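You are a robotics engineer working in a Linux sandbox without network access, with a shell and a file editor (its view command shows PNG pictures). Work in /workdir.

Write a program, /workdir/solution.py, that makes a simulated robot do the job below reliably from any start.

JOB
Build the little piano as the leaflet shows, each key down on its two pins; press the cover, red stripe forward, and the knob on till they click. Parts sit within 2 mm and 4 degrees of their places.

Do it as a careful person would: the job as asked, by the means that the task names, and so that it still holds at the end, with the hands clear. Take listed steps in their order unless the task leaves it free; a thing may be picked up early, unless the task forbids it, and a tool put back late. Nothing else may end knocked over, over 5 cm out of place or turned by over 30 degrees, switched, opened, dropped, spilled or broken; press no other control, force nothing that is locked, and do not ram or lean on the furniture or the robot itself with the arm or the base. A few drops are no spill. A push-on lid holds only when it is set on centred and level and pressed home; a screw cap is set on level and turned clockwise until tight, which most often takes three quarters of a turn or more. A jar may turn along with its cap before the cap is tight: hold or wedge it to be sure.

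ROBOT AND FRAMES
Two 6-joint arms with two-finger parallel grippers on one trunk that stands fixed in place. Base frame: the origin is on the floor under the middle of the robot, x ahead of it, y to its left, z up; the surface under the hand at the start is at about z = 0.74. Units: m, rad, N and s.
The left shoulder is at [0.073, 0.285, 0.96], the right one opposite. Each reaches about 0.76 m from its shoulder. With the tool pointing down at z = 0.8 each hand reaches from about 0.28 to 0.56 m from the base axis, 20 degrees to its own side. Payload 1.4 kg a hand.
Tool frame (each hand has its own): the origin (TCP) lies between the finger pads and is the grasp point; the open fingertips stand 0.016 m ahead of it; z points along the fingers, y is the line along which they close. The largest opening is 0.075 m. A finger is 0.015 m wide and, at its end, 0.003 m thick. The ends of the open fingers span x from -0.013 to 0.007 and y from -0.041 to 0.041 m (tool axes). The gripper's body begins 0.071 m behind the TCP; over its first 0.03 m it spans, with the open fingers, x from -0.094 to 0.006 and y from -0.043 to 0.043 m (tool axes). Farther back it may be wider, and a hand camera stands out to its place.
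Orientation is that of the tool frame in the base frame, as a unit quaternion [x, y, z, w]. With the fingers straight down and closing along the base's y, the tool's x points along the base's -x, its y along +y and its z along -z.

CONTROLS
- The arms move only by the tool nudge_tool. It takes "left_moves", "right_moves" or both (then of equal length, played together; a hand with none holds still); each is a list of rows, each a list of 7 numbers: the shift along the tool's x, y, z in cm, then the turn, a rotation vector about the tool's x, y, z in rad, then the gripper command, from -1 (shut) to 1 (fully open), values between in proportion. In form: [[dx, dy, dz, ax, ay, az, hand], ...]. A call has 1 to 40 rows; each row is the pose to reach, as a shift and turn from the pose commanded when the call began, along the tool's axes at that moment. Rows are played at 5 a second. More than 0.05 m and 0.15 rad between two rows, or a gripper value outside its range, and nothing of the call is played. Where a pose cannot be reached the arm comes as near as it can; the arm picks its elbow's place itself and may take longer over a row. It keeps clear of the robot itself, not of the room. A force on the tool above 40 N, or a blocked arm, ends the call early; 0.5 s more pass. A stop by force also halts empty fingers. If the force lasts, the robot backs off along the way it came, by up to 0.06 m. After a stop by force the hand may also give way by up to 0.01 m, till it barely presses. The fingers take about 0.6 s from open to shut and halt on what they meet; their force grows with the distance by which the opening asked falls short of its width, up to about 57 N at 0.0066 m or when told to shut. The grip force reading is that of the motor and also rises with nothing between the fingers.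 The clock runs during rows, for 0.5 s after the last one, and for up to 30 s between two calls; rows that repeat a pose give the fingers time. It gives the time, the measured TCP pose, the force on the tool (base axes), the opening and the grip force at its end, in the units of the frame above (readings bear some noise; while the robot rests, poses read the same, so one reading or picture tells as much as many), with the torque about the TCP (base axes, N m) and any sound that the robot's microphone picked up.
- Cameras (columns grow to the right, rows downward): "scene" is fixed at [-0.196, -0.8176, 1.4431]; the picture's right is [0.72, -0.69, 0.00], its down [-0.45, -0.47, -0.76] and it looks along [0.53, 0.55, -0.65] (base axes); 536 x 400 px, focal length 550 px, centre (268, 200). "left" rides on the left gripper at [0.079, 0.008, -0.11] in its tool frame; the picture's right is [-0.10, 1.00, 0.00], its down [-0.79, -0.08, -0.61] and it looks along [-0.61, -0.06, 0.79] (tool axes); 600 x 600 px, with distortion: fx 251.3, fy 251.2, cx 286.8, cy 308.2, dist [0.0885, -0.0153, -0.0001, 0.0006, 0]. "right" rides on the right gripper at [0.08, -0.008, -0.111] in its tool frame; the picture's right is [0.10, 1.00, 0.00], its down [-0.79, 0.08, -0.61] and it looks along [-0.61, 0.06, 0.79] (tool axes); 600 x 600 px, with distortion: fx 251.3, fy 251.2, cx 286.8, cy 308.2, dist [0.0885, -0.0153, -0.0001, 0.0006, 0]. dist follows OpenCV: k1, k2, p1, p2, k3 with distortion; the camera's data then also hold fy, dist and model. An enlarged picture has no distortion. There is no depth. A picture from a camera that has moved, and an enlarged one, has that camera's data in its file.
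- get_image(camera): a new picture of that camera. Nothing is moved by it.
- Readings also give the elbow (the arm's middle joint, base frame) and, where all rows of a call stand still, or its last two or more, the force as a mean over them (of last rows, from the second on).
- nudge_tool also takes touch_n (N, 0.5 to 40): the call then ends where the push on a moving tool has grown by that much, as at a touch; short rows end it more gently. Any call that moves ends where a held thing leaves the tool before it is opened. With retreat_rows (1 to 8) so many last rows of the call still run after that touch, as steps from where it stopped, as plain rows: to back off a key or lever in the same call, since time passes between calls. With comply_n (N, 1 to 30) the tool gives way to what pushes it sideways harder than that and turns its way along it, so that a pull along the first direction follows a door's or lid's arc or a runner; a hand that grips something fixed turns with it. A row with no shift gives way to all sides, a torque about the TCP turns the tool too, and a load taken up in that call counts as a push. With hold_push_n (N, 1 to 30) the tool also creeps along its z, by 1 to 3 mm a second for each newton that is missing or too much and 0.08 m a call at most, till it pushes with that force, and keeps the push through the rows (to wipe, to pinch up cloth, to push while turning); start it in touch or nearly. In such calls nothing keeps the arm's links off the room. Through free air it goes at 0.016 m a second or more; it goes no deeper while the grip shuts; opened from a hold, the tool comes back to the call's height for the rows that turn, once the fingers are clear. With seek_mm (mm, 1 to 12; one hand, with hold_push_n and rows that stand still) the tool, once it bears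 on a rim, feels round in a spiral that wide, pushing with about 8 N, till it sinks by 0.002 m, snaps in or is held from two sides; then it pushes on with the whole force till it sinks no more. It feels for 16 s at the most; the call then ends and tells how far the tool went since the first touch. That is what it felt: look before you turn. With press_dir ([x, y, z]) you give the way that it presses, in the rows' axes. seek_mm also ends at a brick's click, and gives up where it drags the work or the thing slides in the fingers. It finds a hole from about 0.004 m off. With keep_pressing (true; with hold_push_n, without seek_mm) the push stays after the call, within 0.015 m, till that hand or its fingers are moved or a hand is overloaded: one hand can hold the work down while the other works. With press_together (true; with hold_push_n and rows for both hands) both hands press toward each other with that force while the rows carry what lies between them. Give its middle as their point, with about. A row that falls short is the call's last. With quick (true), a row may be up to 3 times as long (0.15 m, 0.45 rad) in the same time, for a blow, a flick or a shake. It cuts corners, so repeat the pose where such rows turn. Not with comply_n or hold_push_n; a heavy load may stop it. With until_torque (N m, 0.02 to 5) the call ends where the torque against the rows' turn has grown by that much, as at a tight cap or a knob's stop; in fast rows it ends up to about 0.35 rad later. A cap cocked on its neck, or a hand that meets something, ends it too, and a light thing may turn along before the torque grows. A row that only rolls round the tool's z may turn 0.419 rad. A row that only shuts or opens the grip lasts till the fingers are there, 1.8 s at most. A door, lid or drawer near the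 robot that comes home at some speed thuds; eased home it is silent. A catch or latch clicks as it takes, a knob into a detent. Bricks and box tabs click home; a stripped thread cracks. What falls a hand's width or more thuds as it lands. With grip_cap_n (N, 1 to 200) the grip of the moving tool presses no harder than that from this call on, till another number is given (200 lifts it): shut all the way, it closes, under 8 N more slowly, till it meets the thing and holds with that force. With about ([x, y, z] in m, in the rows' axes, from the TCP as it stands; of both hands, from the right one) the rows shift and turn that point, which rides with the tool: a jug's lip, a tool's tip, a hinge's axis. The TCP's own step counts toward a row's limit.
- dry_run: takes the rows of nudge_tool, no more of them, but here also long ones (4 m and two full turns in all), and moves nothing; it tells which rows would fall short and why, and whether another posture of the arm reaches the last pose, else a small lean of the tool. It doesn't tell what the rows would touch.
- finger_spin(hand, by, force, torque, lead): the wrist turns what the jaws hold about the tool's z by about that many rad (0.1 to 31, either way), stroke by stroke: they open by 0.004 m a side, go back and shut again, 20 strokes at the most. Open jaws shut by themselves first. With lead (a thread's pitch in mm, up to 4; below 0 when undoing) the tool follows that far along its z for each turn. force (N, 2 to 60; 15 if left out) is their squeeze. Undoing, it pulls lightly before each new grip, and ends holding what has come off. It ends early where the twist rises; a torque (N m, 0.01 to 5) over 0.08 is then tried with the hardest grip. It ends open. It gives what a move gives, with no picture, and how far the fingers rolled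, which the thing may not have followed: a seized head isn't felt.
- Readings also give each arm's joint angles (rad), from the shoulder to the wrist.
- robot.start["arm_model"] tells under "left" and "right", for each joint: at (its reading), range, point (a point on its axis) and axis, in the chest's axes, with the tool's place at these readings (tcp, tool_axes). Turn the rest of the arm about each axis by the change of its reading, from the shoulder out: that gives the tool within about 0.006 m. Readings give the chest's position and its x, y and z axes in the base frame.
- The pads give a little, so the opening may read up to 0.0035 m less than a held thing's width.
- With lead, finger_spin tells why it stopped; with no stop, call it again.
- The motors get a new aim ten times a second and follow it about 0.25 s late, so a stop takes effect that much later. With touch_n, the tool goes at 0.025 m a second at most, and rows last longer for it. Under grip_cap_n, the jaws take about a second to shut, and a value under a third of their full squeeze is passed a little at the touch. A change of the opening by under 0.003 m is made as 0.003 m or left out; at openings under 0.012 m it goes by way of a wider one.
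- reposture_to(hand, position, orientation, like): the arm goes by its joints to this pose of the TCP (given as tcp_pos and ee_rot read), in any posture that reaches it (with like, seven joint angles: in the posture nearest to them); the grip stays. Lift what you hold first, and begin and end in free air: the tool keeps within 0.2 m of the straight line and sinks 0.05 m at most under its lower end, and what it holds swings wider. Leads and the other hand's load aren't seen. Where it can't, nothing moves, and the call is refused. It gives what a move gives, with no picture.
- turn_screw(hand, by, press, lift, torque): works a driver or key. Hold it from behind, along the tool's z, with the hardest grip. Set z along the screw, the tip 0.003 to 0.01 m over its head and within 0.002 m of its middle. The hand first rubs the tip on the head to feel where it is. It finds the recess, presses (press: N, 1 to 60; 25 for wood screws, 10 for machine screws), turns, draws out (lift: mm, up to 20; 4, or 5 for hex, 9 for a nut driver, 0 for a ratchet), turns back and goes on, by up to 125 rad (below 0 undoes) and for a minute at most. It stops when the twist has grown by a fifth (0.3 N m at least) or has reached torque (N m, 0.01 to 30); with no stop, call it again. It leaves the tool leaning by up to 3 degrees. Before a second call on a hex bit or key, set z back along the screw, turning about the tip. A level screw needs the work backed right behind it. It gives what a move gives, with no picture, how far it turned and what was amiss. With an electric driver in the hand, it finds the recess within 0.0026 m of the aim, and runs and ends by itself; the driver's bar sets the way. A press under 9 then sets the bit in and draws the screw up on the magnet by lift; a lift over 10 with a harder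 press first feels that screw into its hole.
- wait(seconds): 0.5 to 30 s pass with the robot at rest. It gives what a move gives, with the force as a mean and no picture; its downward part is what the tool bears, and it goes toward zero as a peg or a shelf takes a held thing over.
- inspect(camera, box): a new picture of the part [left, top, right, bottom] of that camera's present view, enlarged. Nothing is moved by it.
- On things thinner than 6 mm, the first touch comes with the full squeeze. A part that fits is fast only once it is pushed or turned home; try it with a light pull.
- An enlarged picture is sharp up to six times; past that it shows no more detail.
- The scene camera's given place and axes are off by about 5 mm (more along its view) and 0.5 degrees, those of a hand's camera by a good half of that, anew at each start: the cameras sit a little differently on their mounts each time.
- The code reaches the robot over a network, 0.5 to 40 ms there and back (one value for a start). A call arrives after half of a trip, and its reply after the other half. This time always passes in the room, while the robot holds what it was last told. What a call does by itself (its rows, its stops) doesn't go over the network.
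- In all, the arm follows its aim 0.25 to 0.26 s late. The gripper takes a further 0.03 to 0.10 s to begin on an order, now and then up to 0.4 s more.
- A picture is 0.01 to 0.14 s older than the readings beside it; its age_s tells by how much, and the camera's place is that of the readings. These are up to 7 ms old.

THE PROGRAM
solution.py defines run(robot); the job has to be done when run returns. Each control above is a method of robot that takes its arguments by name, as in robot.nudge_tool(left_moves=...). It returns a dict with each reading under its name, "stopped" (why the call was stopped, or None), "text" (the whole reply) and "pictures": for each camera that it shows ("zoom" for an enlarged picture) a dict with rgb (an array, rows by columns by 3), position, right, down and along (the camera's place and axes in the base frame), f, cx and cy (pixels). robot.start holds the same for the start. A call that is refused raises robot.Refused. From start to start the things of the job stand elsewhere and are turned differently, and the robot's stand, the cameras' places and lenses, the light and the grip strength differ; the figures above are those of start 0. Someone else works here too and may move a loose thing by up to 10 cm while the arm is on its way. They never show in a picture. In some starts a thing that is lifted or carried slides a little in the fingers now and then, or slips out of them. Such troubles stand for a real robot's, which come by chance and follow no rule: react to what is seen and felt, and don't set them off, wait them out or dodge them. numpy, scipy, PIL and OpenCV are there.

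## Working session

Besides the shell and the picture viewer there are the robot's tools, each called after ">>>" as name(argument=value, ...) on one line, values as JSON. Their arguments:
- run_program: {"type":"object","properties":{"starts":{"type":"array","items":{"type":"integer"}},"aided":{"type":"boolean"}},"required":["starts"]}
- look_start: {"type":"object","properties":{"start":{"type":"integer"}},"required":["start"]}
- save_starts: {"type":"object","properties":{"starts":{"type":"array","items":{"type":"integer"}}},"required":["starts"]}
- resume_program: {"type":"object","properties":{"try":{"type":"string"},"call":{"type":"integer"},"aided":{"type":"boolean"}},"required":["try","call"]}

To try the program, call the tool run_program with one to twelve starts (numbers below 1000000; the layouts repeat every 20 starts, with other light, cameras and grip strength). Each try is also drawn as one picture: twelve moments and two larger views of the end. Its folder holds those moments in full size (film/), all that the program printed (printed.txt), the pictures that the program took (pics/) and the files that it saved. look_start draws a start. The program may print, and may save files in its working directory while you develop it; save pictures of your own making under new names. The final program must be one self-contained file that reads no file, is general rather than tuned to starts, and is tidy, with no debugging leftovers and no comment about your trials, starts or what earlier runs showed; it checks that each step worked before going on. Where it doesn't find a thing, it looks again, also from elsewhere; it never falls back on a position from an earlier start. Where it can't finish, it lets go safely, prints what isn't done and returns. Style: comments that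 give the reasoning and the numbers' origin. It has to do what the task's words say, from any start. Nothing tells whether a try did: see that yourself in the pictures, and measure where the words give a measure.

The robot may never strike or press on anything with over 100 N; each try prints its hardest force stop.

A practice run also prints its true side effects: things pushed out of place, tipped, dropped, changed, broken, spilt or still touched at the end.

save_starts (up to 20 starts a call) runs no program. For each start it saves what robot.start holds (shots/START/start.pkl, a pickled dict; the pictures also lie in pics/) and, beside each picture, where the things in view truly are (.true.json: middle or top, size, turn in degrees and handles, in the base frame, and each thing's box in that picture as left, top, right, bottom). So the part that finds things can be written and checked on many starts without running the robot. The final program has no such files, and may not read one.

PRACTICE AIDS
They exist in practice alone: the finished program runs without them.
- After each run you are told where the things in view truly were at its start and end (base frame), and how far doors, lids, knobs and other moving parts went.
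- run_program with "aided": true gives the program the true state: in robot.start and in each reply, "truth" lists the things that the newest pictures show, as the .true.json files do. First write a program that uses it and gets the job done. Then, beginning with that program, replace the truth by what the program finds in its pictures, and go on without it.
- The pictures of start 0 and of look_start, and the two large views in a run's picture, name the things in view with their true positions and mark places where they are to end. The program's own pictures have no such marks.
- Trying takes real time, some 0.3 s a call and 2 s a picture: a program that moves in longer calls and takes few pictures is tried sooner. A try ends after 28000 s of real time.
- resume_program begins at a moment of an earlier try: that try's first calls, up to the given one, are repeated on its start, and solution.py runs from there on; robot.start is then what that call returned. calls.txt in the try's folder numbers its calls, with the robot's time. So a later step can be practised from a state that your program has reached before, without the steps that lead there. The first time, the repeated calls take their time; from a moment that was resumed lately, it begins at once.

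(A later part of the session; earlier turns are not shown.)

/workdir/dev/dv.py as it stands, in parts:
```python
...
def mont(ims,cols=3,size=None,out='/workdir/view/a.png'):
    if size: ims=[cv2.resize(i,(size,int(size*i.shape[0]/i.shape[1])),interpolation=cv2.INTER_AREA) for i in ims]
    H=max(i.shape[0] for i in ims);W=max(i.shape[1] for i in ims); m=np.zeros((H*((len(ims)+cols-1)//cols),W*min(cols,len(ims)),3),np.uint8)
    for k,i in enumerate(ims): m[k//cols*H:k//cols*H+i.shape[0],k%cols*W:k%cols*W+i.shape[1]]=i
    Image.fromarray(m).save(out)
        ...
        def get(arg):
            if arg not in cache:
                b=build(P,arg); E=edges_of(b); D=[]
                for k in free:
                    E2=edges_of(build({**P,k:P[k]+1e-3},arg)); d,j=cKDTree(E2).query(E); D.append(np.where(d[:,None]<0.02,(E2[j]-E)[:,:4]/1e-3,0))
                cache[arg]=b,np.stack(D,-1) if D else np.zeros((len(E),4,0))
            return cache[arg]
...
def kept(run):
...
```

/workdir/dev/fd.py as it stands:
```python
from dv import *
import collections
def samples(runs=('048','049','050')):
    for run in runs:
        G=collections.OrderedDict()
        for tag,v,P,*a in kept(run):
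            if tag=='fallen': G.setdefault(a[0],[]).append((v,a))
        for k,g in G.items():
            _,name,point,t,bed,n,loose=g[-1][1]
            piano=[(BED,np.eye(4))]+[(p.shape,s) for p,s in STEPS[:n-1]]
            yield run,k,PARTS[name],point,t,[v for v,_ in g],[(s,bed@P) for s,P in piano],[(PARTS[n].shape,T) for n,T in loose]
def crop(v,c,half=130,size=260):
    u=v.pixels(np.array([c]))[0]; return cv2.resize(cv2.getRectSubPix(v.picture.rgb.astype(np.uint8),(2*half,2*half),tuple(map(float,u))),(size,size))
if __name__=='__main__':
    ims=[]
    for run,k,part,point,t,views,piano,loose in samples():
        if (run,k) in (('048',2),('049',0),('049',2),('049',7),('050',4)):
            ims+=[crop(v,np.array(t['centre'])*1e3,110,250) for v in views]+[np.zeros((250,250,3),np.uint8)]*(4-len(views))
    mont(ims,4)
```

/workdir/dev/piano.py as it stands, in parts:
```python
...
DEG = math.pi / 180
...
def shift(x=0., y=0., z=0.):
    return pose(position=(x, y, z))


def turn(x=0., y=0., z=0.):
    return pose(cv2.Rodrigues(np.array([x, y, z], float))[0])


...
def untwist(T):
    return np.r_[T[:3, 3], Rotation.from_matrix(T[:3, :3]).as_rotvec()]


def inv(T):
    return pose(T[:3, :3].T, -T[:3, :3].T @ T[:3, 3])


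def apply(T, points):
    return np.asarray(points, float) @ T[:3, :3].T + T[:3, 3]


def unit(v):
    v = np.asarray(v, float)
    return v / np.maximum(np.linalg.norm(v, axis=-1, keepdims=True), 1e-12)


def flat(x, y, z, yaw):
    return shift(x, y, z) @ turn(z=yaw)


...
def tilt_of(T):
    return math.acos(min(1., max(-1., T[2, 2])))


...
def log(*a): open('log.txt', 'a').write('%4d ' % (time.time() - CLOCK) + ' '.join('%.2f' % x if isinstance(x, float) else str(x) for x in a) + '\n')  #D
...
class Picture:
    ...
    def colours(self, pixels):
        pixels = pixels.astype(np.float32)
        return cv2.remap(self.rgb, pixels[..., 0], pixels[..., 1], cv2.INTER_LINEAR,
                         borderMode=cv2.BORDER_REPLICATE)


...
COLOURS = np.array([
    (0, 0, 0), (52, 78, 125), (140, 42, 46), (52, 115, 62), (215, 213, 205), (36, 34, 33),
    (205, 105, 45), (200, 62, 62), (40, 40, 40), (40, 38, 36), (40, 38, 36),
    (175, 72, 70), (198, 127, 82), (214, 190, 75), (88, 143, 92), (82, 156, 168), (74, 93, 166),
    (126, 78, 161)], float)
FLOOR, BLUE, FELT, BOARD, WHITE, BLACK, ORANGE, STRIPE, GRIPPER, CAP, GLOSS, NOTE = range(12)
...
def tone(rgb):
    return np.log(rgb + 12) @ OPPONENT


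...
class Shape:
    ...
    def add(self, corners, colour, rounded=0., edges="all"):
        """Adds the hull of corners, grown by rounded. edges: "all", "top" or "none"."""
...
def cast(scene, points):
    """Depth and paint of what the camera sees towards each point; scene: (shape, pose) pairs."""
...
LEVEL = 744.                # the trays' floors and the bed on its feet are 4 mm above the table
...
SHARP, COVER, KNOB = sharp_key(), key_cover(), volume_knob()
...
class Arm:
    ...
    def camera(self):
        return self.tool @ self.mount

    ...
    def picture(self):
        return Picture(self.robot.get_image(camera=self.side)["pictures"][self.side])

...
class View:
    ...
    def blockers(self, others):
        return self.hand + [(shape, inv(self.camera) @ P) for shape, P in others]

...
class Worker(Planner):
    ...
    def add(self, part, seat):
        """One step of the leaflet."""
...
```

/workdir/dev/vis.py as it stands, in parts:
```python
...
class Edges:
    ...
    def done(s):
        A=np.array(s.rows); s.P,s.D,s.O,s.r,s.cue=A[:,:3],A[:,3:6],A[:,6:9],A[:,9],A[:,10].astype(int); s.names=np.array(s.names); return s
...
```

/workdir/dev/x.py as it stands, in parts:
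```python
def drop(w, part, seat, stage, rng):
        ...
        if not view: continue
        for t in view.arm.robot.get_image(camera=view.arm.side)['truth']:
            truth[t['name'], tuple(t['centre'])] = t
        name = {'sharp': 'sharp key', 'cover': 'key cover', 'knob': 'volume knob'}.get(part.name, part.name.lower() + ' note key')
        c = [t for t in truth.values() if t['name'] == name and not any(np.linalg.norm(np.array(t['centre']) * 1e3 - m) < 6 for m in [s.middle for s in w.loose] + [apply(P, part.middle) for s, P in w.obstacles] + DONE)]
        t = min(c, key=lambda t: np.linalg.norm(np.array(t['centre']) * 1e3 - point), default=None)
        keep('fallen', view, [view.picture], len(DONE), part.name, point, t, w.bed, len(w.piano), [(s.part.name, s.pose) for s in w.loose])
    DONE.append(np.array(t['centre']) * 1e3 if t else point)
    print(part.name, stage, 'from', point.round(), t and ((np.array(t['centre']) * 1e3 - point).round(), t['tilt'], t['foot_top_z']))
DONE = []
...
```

```bash
cd /workdir/dev; cat > t48.py <<'E'
from fd import *
ims=[]
for run,k,part,point,t,views,piano,loose in samples():
    c=np.array(t['centre'])*1e3
    print(run,k,part.name,(c-point).round(),t['tilt'],t['yaw'],t['foot_top_z'],len(views))
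    im=crop(views[0],c,100,200).copy(); cv2.putText(im,'%s/%d'%(run[1:],k),(2,12),0,0.45,(255,255,0),1); ims.append(im)
mont(ims,7)
E
python3 t48.py
```

```text
048 0 sharp [ 15.   3. -60.] 0 -85.0 [0.744, 0.771] 4
048 1 sharp [ 25.   4. -56.] 0 -88.0 [0.74, 0.767] 4
048 2 sharp [ 11.   2. -30.] 0 -87.0 [0.775, 0.802] 4
048 3 sharp [ 11.   3. -24.] 0 -88.0 [0.759, 0.786] 4
048 4 sharp [ 10.   2. -24.] 3 -87.0 [0.775, 0.808] 4
048 5 cover [ -8.   0. -41.] 4 -64.0 [0.744, 0.779] 4
048 6 knob [ 22.  -3. -56.] 89 -114.0 [0.739, 0.771] 4
049 0 F [ 11.  -1. -39.] 89 -1.0 [0.758, 0.794] 4
049 1 G [ 11.   3. -32.] 0 -44.0 [0.778, 0.794] 4
049 2 A [ 40. -12. -43.] 89 -92.0 [0.741, 0.779] 4
049 3 B [  2. -27. -67.] 0 -99.0 [0.74, 0.756] 4
049 4 top C [ -9.  -1. -57.] 6 -135.0 [0.744, 0.775] 4
049 5 sharp [ 13.  19. -65.] 90 87.0 [0.74, 0.752] 4
049 6 sharp [ 14.   5. -49.] 0 -89.0 [0.744, 0.771] 4
049 7 knob [-41. 100. -71.] 89 123.0 [0.739, 0.771] 4
049 8 cover [  8.   5. -52.] 0 -91.0 [0.744, 0.764] 4
050 0 C [ 10. -17. -36.] 39 -85.0 [0.759, 0.799] 4
050 1 D [  3. -55. -53.] 180 76.0 [0.74, 0.756] 4
050 2 E [ 18.  -6. -71.] 0 1.0 [0.744, 0.76] 4
050 3 top C [  2.  -9. -25.] 0 -90.0 [0.759, 0.775] 4
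050 4 sharp [  5.  -1. -45.] 60 -80.0 [0.757, 0.791] 4
050 5 sharp [  5.  -4. -54.] 0 -94.0 [0.744, 0.771] 4
050 6 sharp [  1. -10. -23.] 0 -90.0 [0.771, 0.799] 4
050 7 knob [  6. -14. -66.] 89 -88.0 [0.739, 0.771] 4
050 8 cover [ 53. -25. -47.] 174 -80.0 [0.74, 0.783] 4
```

View /workdir/view/a.png

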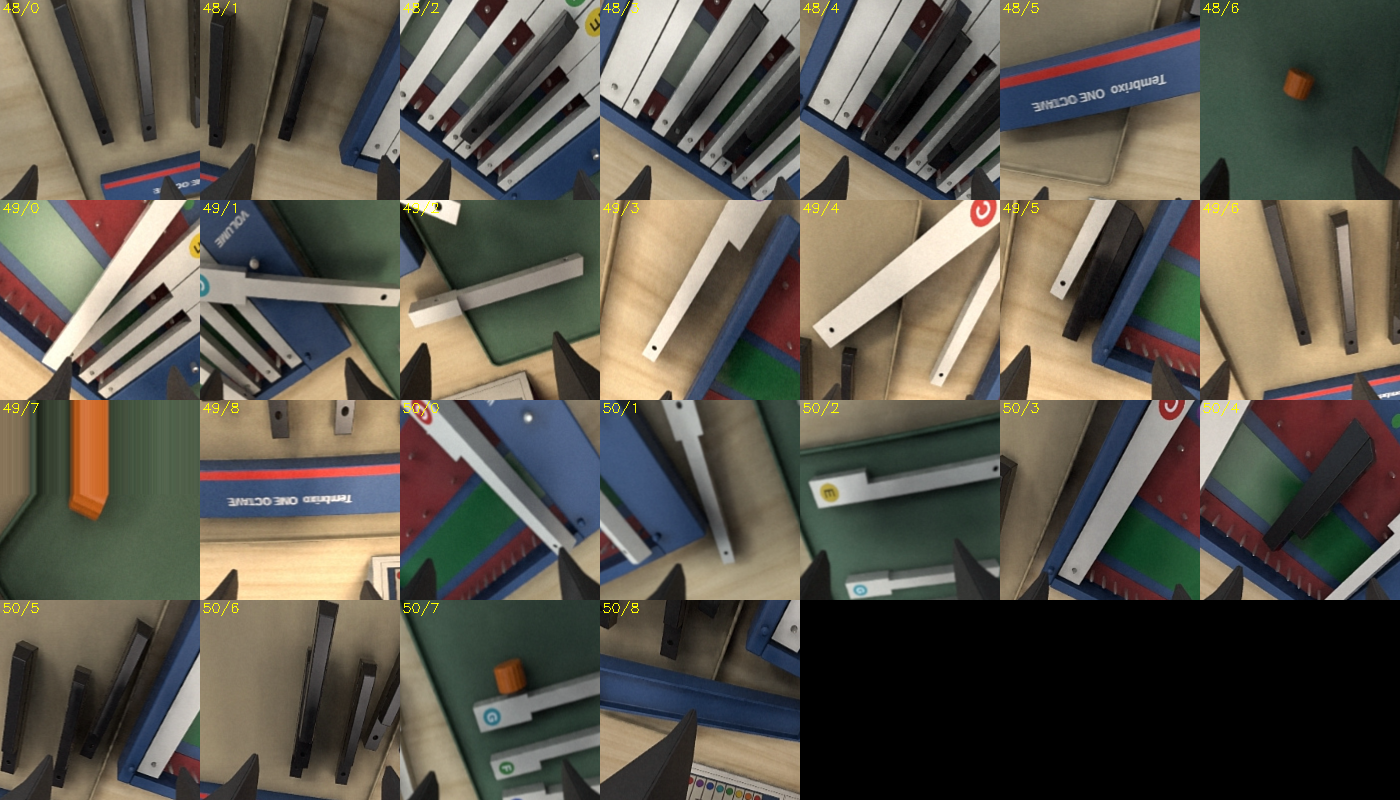

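```bash
cd /workdir/dev; cat > ff.py <<'E'
from fd import *
from scipy.ndimage import gaussian_filter
TABLE = LEVEL - 4

def skin(part, step=3.):
    """Points all over a part's surface with their normals and colours, as seen along its six axes."""
    rows = []
    for x, y in ((0, 0), (180, 0), (90, 0), (-90, 0), (0, 90), (0, -90)):
        T = shift(z=5000) @ turn(x * DEG, y * DEG) @ shift(*-part.middle)
        half = np.abs(T[:3, :3]) @ part.size / 2
        ticks = [(np.arange(n) + 0.5) * 2 * h / n - h for h in half[:2] for n in [round(2 * h / step)]]
        grid = np.stack(np.meshgrid(*ticks, [5000.]), -1).reshape(-1, 3)
        depth, paint = cast([(part.shape, T)], grid)
        hit = paint > 1
        rows.append(np.c_[apply(inv(T), grid[hit] * depth[hit, None] / 5000), np.tile(-T[2, :3], (hit.sum(), 1)), paint[hit] // 2])
    rows = np.vstack(rows)
    return rows[:, :3].astype(np.float32), rows[:, 3:6].astype(np.float32), rows[:, 6].astype(int)

class Evidence:
    N, SPAN = 400, 1.1
    def __init__(self, view, part, known):
        ticks = np.linspace(-self.SPAN, self.SPAN, self.N)
        rays = np.stack(np.meshgrid(ticks, ticks, [1.]), -1)[:, :, 0]
        pixels = view.picture.pixels(rays)
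        depth, paint = cast(view.blockers(known), rays.reshape(-1, 3))
        look = tone(view.picture.colours(pixels)).reshape(-1, 3)
        inside = view.picture.inside(pixels, 1).ravel()
        look[:, 1:] -= np.median(look[inside & (paint // 2 == GRIPPER), 1:], axis=0)
        floor = (TABLE - view.camera[2, 3]) / np.minimum(rays.reshape(-1, 3) @ view.camera[2, :3], -0.01)
        self.depth, self.camera = np.where(inside & (paint // 2 != GRIPPER), np.minimum(depth, floor), 0), view.camera
        def bins(t): return np.ravel_multi_index(((t - [2, -1, -1]) / [0.1, 0.04, 0.04]).astype(int).T, (32, 56, 60), mode='clip')
        def density(b, blur): return np.log(gaussian_filter(np.bincount(b, minlength=32 * 56 * 60).reshape(32, 56, 60) / len(b), blur).ravel() + EPS)
        b = bins(look); expected = np.zeros(len(b))
        for p in np.unique(paint[inside]):
            m = inside & (paint == p); expected[m] = density(b[m], (1, 0.7, 0.7))[b[m]]
        self.gain = np.zeros((2 * len(COLOURS), len(b)), np.float32)
        for c in {p // 2 for s in part.shape.solids for p in s[3]}:
            for side, shades in enumerate(((0.45, 3.5), (0.3, 2.)) if c in (GLOSS, CAP) else ((0.45, 1.15), (0.18, 0.75))):
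                t = tone(np.geomspace(*shades, 40)[:, None] * COLOURS[c])
                blur = 1 + 3 * np.linalg.norm(t[-1, 1:])
                self.gain[2 * c + side] = np.clip(density(bins(t), (1.5, blur, blur))[b] - expected, -CLIP, CLIP) / CLIP
        self.paint = paint
    def lookup(self, points, paints, slack=3):
        p = (points - self.camera[:3, 3].astype(np.float32)) @ self.camera[:3, :3].astype(np.float32)
        uv = np.clip((p[..., :2] / np.maximum(p[..., 2:], 1) / self.SPAN + 1) * (self.N - 1) / 2 + 0.5, 0, self.N - 1).astype(int)
        i = uv[..., 1] * self.N + uv[..., 0]
        return self.gain[paints, i] * (p[..., 2] < self.depth[i] + slack)
EPS, CLIP = 3e-5, 2.

def merit(ev, sk, Ts):
    P, Nn, C = sk
    R = Ts[:, :3, :3].transpose(0, 2, 1).astype(np.float32)
    X, n = P @ R + Ts[:, None, :3, 3].astype(np.float32), Nn @ R
    paints = 2 * C + (n[..., 2] < 0.5)
    tot = 0
    for e in ev:
        d = unit(e.camera[:3, 3] - X.mean(1)).astype(np.float32)
        w = np.maximum(n @ d[:, :, None], 0)[..., 0]
        tot = tot + (w * e.lookup(X, paints)).sum(1)
    return tot / len(ev) / (len(P) / 4) - np.maximum(TABLE - 1 - X[..., 2].min(1), 0) * 0.02

def moves(v, pivot):
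    T = np.tile(np.eye(4), (len(v), 1, 1))
    T[:, :3, :3] = Rotation.from_rotvec(v[:, 3:]).as_matrix()
    T[:, :3, 3] = v[:, :3] + pivot - T[:, :3, :3] @ pivot
    return T

def climb(f, T, spread, pivot, rng, rounds=10, n=60):
    for k in range(rounds):
        v = rng.normal(size=(n, 6)) * spread; v[0] = 0
        s = f(T @ moves(v, pivot)); top = v[np.argsort(s)[-n // 6:]]
        T = T @ moves(top.mean(0)[None], pivot)[0]; spread = 0.5 * spread + 0.5 * top.std(0)
    return f(T[None])[0], T

def locate(views, part, known, point, radius=150):
    rng = np.random.default_rng(0)
    ev = [Evidence(v, part, known) for v in views]
    sk = skin(part, 1.5 if part.round else 3.); main = 2 * np.bincount(sk[2]).argmax()
    ticks = np.arange(-radius, radius, 4.)
    grid = np.stack(np.meshgrid(ticks + point[0], ticks + point[1], np.arange(TABLE + 5, LEVEL + 75, 4.)), -1).reshape(-1, 3)
    def volume(X): return np.mean([np.maximum(e.lookup(X, main, -4), e.lookup(X, main + 1, -4)) for e in ev], 0)
    V = volume(grid); seeds = grid[np.argsort(V)[-400:]]
    n = 6000; L = part.size.max()
    axis = np.array([0, 0, 1.]) if part.round else part.long_axis
    yaw, slope = rng.uniform(0, 2 * math.pi, n), rng.normal(0, 0.12, n)
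    d = np.c_[np.cos(yaw) * np.cos(slope), np.sin(yaw) * np.cos(slope), np.sin(slope)]
    c = seeds[rng.integers(0, 400, n)] + d * rng.uniform(-0.45, 0.45, (n, 1)) * L
    s = volume(c[:, None] + d[:, None] * np.linspace(-0.47, 0.47, 20)[:, None] * L).mean(1)
    out = []
    for _ in range(2):
        i = s.argmax()
        base = flat(*c[i], yaw[i]) @ turn(y=-slope[i])      # x along the bar
        s = np.where(np.linalg.norm(np.cross(c - c[i], d[i]), axis=1) < 15, -9, s)
        onto = turn(y=90 * DEG) if part.round else turn(z=-math.atan2(axis[1], axis[0]))
        starts = [base @ turn(z=e) @ turn(x=r) @ onto @ shift(*-part.middle) for e in (0, math.pi) for r in np.arange(4) * 90 * DEG]
        if part.round: starts = [base @ turn(z=a) @ onto @ shift(*-part.middle) for a in (0, 1, 2)] + [shift(*c[i] - part.middle)]
        sp = np.r_[3 + 5 * axis, 0.05 + 0.3 * axis] if not part.round else np.r_[3, 3, 3, .4, .4, .01]
        out += [climb(lambda Ts: merit(ev, sk, Ts), T, sp, part.middle, rng) for T in starts]
    out.sort(key=lambda o: -o[0])
    fine = [climb(lambda Ts: merit(ev, sk, Ts), T, sp / 2, part.middle, rng, 12, 90) for _, T in out[:3]]
    fine.sort(key=lambda o: -o[0])
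    return fine, ev
def overlay(v, part, T, c, half=110, size=220):
    im = v.picture.rgb.astype(np.uint8).copy()
    X = apply(T, part.shape.edges[:, :3]); Y = apply(inv(v.camera), X)
    vis = cast([(part.shape, inv(v.camera) @ T)], Y)[0] > Y[:, 2] - 1
    for u in v.pixels(X[vis]).round().astype(int):
        if 0 <= u[0] < 600 and 0 <= u[1] < 600: im[u[1], u[0]] = (0, 255, 0)
    u = v.pixels(np.array([c]))[0]; return cv2.resize(cv2.getRectSubPix(im, (2 * half, 2 * half), tuple(map(float, u))), (size, size))
if __name__ == '__main__':
    ims = []; done = {}
    for run, k, part, point, t, views, piano, loose in samples():
        t0 = time.time(); c = np.array(t['centre']) * 1e3
        fine, ev = locate(views, part, piano + loose + done.get(run, []), point)
        s, T = fine[0]; done.setdefault(run, []).append((part.shape, T))
        print(run, k, part.name, 'err', (apply(T, part.middle) - c).round(), 'tilt', t['tilt'], round(tilt_of(T) / DEG), 'yaw', t['yaw'], round(math.degrees(math.atan2(T[1, 0], T[0, 0]))), [(round(f[0], 2), round(np.linalg.norm(untwist(inv(T) @ f[1])[3:]) / DEG)) for f in fine], round(time.time() - t0, 1))
        ims.append(overlay(views[0], part, T, c, 100, 200))
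    mont(ims, 7)
E
python3 ff.py | sed 's/np.float[0-9]*//g'
```

```text
048 0 sharp err [-15.  -7.   1.] tilt 0 5 yaw -85.0 -85 [((0.32), 0), ((0.32), 1), ((0.31), 0)] 4.8
048 1 sharp err [-11.  -2.  -0.] tilt 0 10 yaw -88.0 -88 [((0.3), 0), ((0.3), 1), ((0.28), 2)] 4.8
048 2 sharp err [ -8.   3. -18.] tilt 0 29 yaw -87.0 93 [((0.24), 0), ((0.24), 178), ((0.22), 178)] 5.3
048 3 sharp err [11.  1. -6.] tilt 0 7 yaw -88.0 -88 [((-0.03), 0), ((-0.03), 174), ((-0.04), 179)] 4.6
048 4 sharp err [ 19.   6. -33.] tilt 3 28 yaw -87.0 -90 [((0.04), 0), ((0.02), 96), ((0.01), 73)] 4.2
048 5 cover err [-11.  -4.  -1.] tilt 4 4 yaw -64.0 -65 [((0.0), 0), ((-0.08), 128), ((-0.09), 179)] 10.5
048 6 knob err [-13.  -1.  -2.] tilt 89 77 yaw -114.0 152 [((0.75), 0), ((0.74), 179), ((0.73), 175)] 3.6
049 0 F err [ 21.  28. -24.] tilt 89 93 yaw -1.0 -46 [((-0.0), 0), ((-0.02), 173), ((-0.04), 87)] 4.4
049 1 G err [ -9.  -1. -18.] tilt 0 165 yaw -44.0 137 [((0.01), 0), ((0.01), 1), ((0.01), 179)] 6.3
049 2 A err [130. -91.  21.] tilt 89 146 yaw -92.0 -116 [((0.16), 0), ((0.16), 1), ((0.15), 179)] 4.1
049 3 B err [-11.  -4.   1.] tilt 0 6 yaw -99.0 -99 [((0.21), 0), ((0.1), 37), ((0.05), 168)] 4.8
049 4 top C err [-12.  -6.  -3.] tilt 6 129 yaw -135.0 -131 [((0.02), 0), ((0.02), 180), ((-0.0), 179)] 5.4
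049 5 sharp err [-14. -16.   2.] tilt 90 105 yaw 87.0 90 [((0.16), 0), ((0.15), 86), ((0.13), 178)] 4.2
049 6 sharp err [-12.  -6.  -0.] tilt 0 2 yaw -89.0 -90 [((0.29), 0), ((0.28), 3), ((0.28), 3)] 5.2
049 7 knob err [-8. -0.  0.] tilt 89 21 yaw 123.0 1 [((0.62), 0), ((0.62), 3), ((0.61), 91)] 2.7
049 8 cover err [ -9. -89.   4.] tilt 0 66 yaw -91.0 90 [((-0.33), 0), ((-0.42), 180), ((-0.43), 95)] 11.4
050 0 C err [-9. 10.  3.] tilt 39 52 yaw -85.0 -85 [((0.03), 0), ((0.03), 1), ((0.0), 178)] 4.2
050 1 D err [-13.  12.   2.] tilt 180 161 yaw 76.0 77 [((0.16), 0), ((0.15), 1), ((0.12), 80)] 6.1
050 2 E err [-19.  10.   2.] tilt 0 6 yaw 1.0 2 [((0.48), 0), ((0.48), 0), ((0.33), 91)] 4.6
050 3 top C err [137. 224.  67.] tilt 0 33 yaw -90.0 -170 [((0.06), 0), ((0.06), 177), ((0.06), 179)] 5.7
050 4 sharp err [184. 163.  51.] tilt 60 140 yaw -80.0 -53 [((0.0), 0), ((0.0), 180), ((0.0), 179)] 5.3
050 5 sharp err [-3. 13. -0.] tilt 0 14 yaw -94.0 -92 [((0.44), 0), ((0.44), 3), ((0.41), 178)] 3.6
050 6 sharp err [  0.  17. -23.] tilt 0 159 yaw -90.0 -87 [((0.2), 0), ((0.19), 180), ((0.19), 180)] 5.1
050 7 knob err [-15.  12.  -0.] tilt 89 78 yaw -88.0 128 [((0.67), 0), ((0.67), 1), ((0.67), 87)] 3.1
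050 8 cover err [2. 8. 0.] tilt 174 150 yaw -80.0 -76 [((0.25), 0), ((0.25), 178), ((0.25), 1)] 8.3
```

```bash
cd /workdir/dev; cat > t49.py <<'E'
from ff import *
ims=[]
sel=[tuple(a.split('/')) for a in sys.argv[1:]]
for run,k,part,point,t,views,piano,loose in samples():
    if (run[1:],str(k)) not in sel: continue
    v=views[0]; e=Evidence(v,part,piano+loose); sk=skin(part); main=2*np.bincount(sk[2]).argmax()
    ticks=np.linspace(-e.SPAN,e.SPAN,e.N); rays=np.stack(np.meshgrid(ticks,ticks,[1.]),-1)[:,:,0]
    ims.append(v.picture.colours(v.picture.pixels(rays)).astype(np.uint8))
    for s in (0,1):
        g=e.gain[main+s].reshape(e.N,e.N); ims.append((np.dstack([np.maximum(-g,0)*.5,np.maximum(g,0),0*g])*255).astype(np.uint8))
mont([i[40:300,70:330] for i in ims],6)
E
python3 t49.py 48/2 48/5 49/0 49/2 49/4 50/0 50/4 49/8
```

```text
(no output)
```

View /workdir/view/a.png

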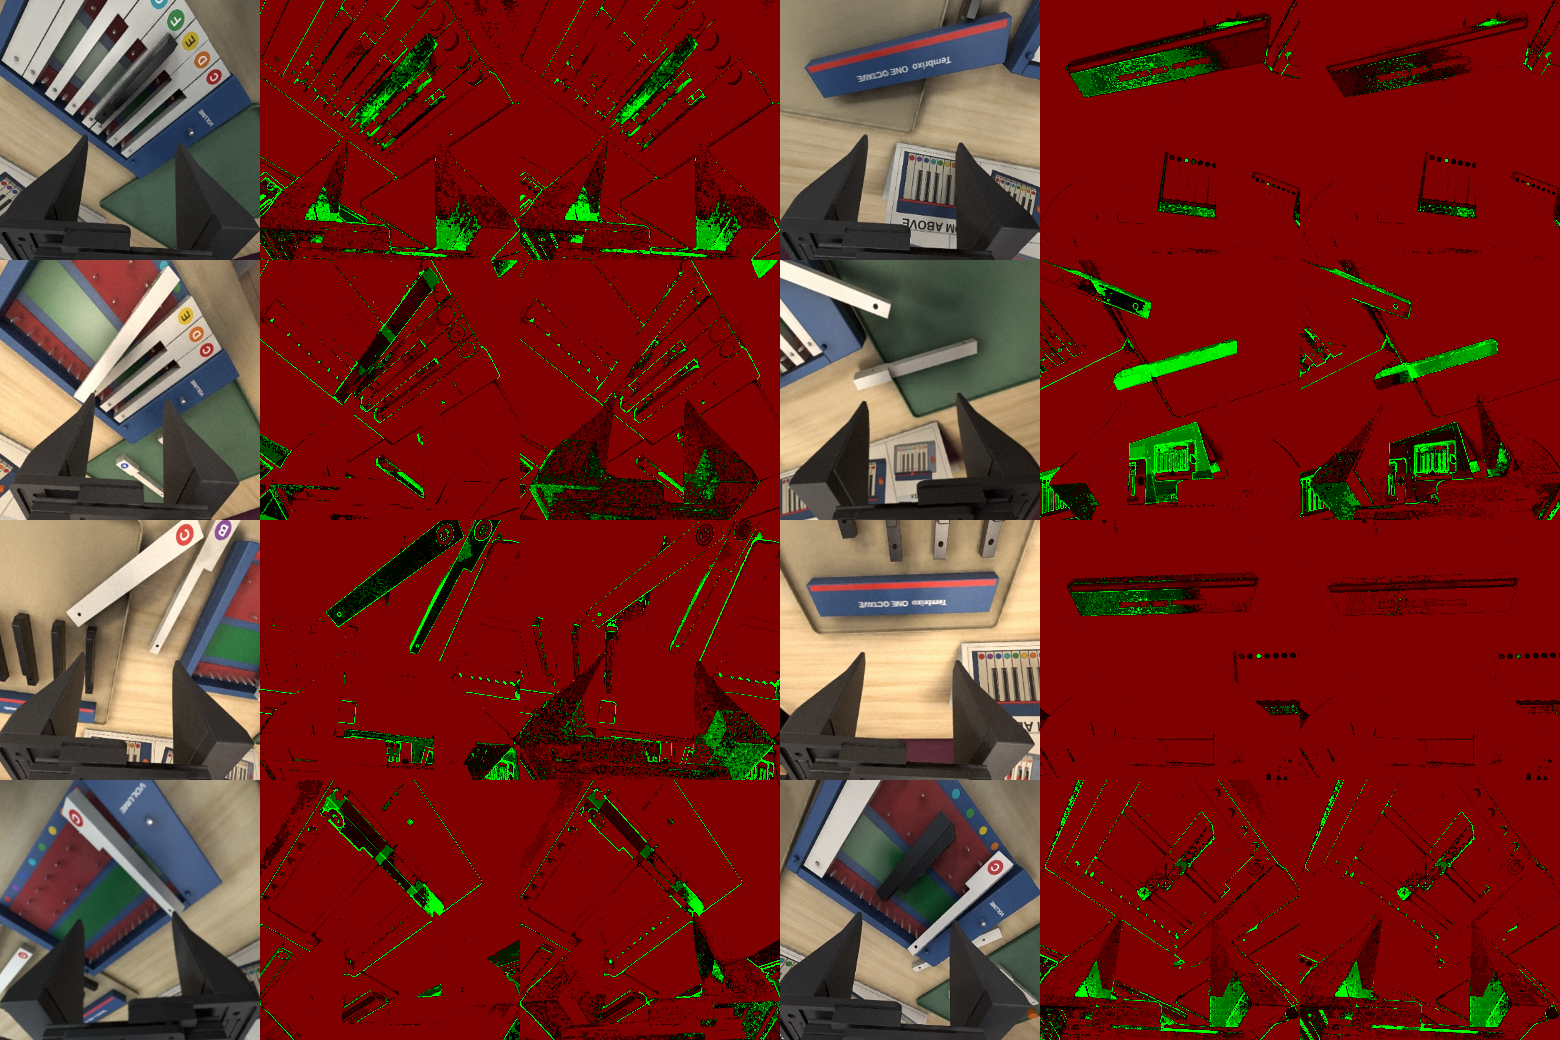

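```bash
cd /workdir/dev; python3 - <<'E'
s=open('ff.py').read()
i=s.index("        def bins(t)"); j=s.index("        self.paint = paint")
s=s[:i]+'''        expected = np.zeros(len(look))
        for p in np.unique(paint):
            expected[paint == p] = unlikeness(look[paint == p], p)
        floor = paint == 2 * FLOOR
        bins = np.clip((look[floor] - [2, -1, -1]) / [0.3, 0.03, 0.03], 0, [11, 69, 69]).astype(int)
        share = np.zeros((12, 70, 70)); np.add.at(share, tuple(bins[inside[floor]].T), 1 / (inside & floor).sum())
        expected[floor] = 1 - np.minimum(1, 20 * gaussian_filter(share, (1, 1.1, 1.1))[tuple(bins.T)] / SHARE)
        self.gain = np.zeros((2 * len(COLOURS), len(look)), np.float32)
        for p in {p // 2 * 2 + side for s in part.shape.solids for p in s[3] for side in (0, 1)}:
            self.gain[p] = expected - unlikeness(look, p)
'''+s[j:]
s=s.replace("class Evidence:",'''SHARE = 0.1
def unlikeness(look, paint):
    colour, side = divmod(paint, 2)
    shades = ((0.3, 3.), (0.2, 2.)) if colour in (GLOSS, CAP, BLACK) else ((0.45, 1.2), (0.18, 0.75)) if colour == WHITE else ((0.25, 1.3), (0.2, 1.))
    locus = tone(np.geomspace(*shades[side], 8)[:, None] * COLOURS[colour])
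    nearest = np.stack([np.interp(look[:, 0], locus[:, 0], t) for t in locus.T], 1)
    tolerance = 0.13 + 0.5 * np.linalg.norm(nearest[:, 1:], axis=1)
    return np.minimum(1, ((look - nearest)[:, 0] / 0.35) ** 2 + ((look - nearest)[:, 1:] ** 2).sum(1) / tolerance ** 2)

class Evidence:''')
s=s.replace("c = np.array(t['centre']) * 1e3\n","c = np.array(t['centre']) * 1e3 + {'048': (-12, -4, 0), '049': (-11, -4, 0), '050': (-14, 11, 0)}[run]\n")
open('ff.py','w').write(s)
E
python3 t49.py 48/2 48/5 49/0 49/2 49/4 50/0 50/4 49/8; cp ../view/a.png ../view/b.png; python3 ff.py | sed 's/np.float[0-9]*//g;s/(\(-\?[0-9.]*\))/\1/g'
```

```text
048 0 sharp err [-3. -3.  1.] tilt 0 3 yaw -85.0 -86 [(0.37, 0), (0.37, 0), (0.36, 0)] 4.3
048 1 sharp err [-0.  1. -1.] tilt 0 8 yaw -88.0 -88 [(0.36, 0), (0.35, 2), (0.34, 2)] 3.8
048 2 sharp err [ 2.  6. -2.] tilt 0 4 yaw -87.0 -87 [(0.7, 0), (0.69, 1), (0.66, 179)] 4.0
048 3 sharp err [ 4.  4. -5.] tilt 0 41 yaw -88.0 -89 [(0.42, 0), (0.42, 44), (0.4, 173)] 4.2
048 4 sharp err [ 3.  4. -2.] tilt 3 4 yaw -87.0 -88 [(0.48, 0), (0.44, 176), (0.44, 180)] 5.4
048 5 cover err [ 1. -0. -1.] tilt 4 5 yaw -64.0 -64 [(0.84, 0), (0.84, 0), (0.71, 180)] 12.1
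048 6 knob err [-0.  3. -2.] tilt 89 99 yaw -114.0 163 [(0.75, 0), (0.74, 5), (0.74, 5)] 3.7
049 0 F err [3. 1. 1.] tilt 89 90 yaw -1.0 8 [(0.79, 0), (0.79, 0), (0.75, 180)] 3.8
049 1 G err [2. 3. 1.] tilt 0 2 yaw -44.0 -45 [(0.46, 0), (0.46, 1), (0.41, 179)] 3.7
049 2 A err [1. 1. 1.] tilt 89 88 yaw -92.0 -72 [(0.49, 0), (0.46, 178), (0.45, 90)] 4.0
049 3 B err [ 26. 152.  32.] tilt 0 130 yaw -99.0 -88 [(0.39, 0), (0.38, 179), (0.38, 179)] 4.0
049 4 top C err [-1. -1.  0.] tilt 6 9 yaw -135.0 -135 [(0.31, 0), (0.29, 179), (0.29, 180)] 6.4
049 5 sharp err [-0. -1.  3.] tilt 90 103 yaw 87.0 74 [(0.42, 0), (0.41, 2), (0.41, 153)] 5.6
049 6 sharp err [-1. -3. -1.] tilt 0 2 yaw -89.0 -90 [(0.34, 0), (0.34, 1), (0.34, 1)] 5.9
049 7 knob err [ 2.  4. -2.] tilt 89 84 yaw 123.0 -71 [(0.77, 0), (0.76, 126), (0.76, 122)] 3.1
049 8 cover err [ 1. -4.  0.] tilt 0 1 yaw -91.0 -92 [(0.76, 0), (0.75, 1), (0.75, 1)] 12.4
050 0 C err [ 6. -1. -0.] tilt 39 36 yaw -85.0 -86 [(0.82, 0), (0.82, 1), (0.78, 58)] 4.9
050 1 D err [1. 1. 2.] tilt 180 164 yaw 76.0 77 [(0.28, 0), (0.26, 78), (0.25, 100)] 5.3
050 2 E err [-5. -1.  3.] tilt 0 1 yaw 1.0 2 [(0.6, 0), (0.6, 0), (0.5, 94)] 5.3
050 3 top C err [10. -3.  1.] tilt 0 1 yaw -90.0 -89 [(0.87, 0), (0.87, 1), (0.85, 180)] 5.7
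050 4 sharp err [ 8. -1. -1.] tilt 60 66 yaw -80.0 -72 [(0.61, 0), (0.61, 1), (0.57, 64)] 4.6
050 5 sharp err [12.  1. -2.] tilt 0 13 yaw -94.0 -93 [(0.49, 0), (0.48, 177), (0.48, 177)] 4.7
050 6 sharp err [ 14.   3. -13.] tilt 0 154 yaw -90.0 -87 [(0.32, 0), (0.32, 3), (0.31, 172)] 6.5
050 7 knob err [-2.  1.  1.] tilt 89 76 yaw -88.0 165 [(0.8, 0), (0.79, 5), (0.75, 154)] 3.8
050 8 cover err [15.  1. -4.] tilt 174 175 yaw -80.0 103 [(0.86, 0), (0.85, 179), (0.85, 178)] 11.6
```

View /workdir/view/b.png

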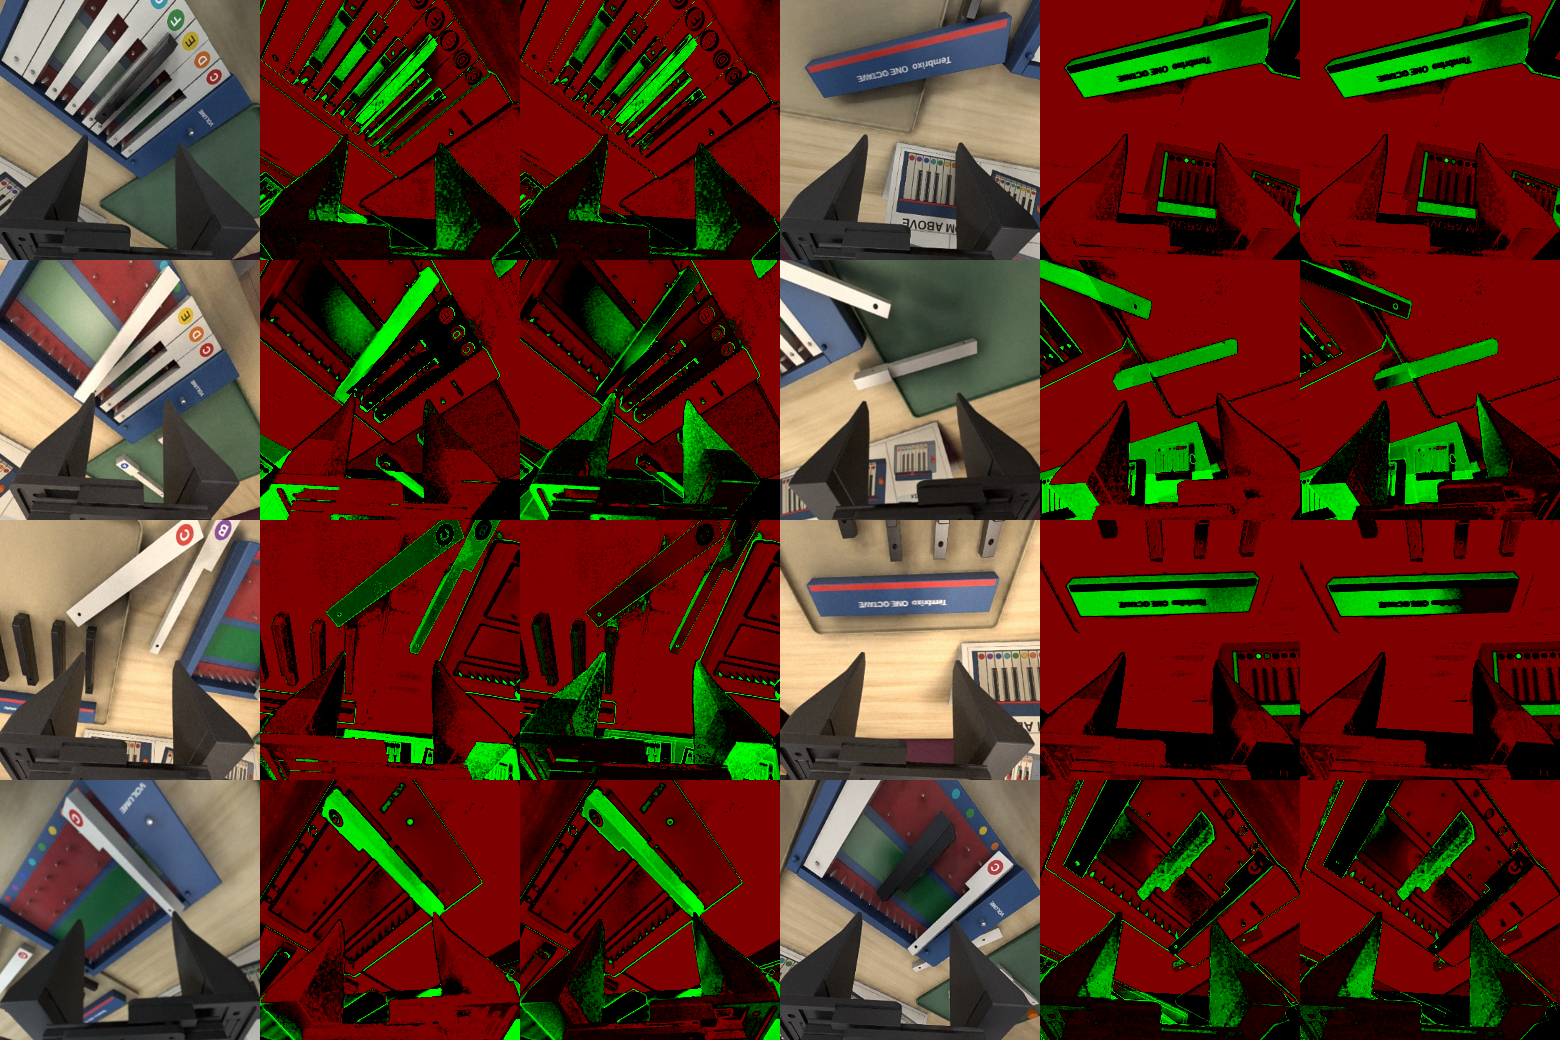

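```bash
cd /workdir/dev; cat > t50.py <<'E'
from fd import *
ims=[]
for run,k,part,point,t,views,piano,loose in samples():
    if part is KNOB:
        c=np.array(t['centre'])*1e3+{'048': (-12, -2, 0), '049': (-10, -1, 0), '050': (-15, 12, 0)}[run]
        ims+=[crop(v,c,22,120) for v in views]
for d in sorted(glob.glob('/workdir/runs/04[24]_*')+glob.glob('/workdir/runs/03[0-5]_*'))[-24:]:
    try: v=next(v for tag,v,*a in kept(d.split('/')[-1]) if tag=='survey')
    except Exception: continue
    ims.append(cv2.resize(v.picture.rgb.astype(np.uint8)[20:420,100:500],(120,120),interpolation=cv2.INTER_AREA))
mont(ims,12)
E
python3 t50.py
```

```text
(no output)
```

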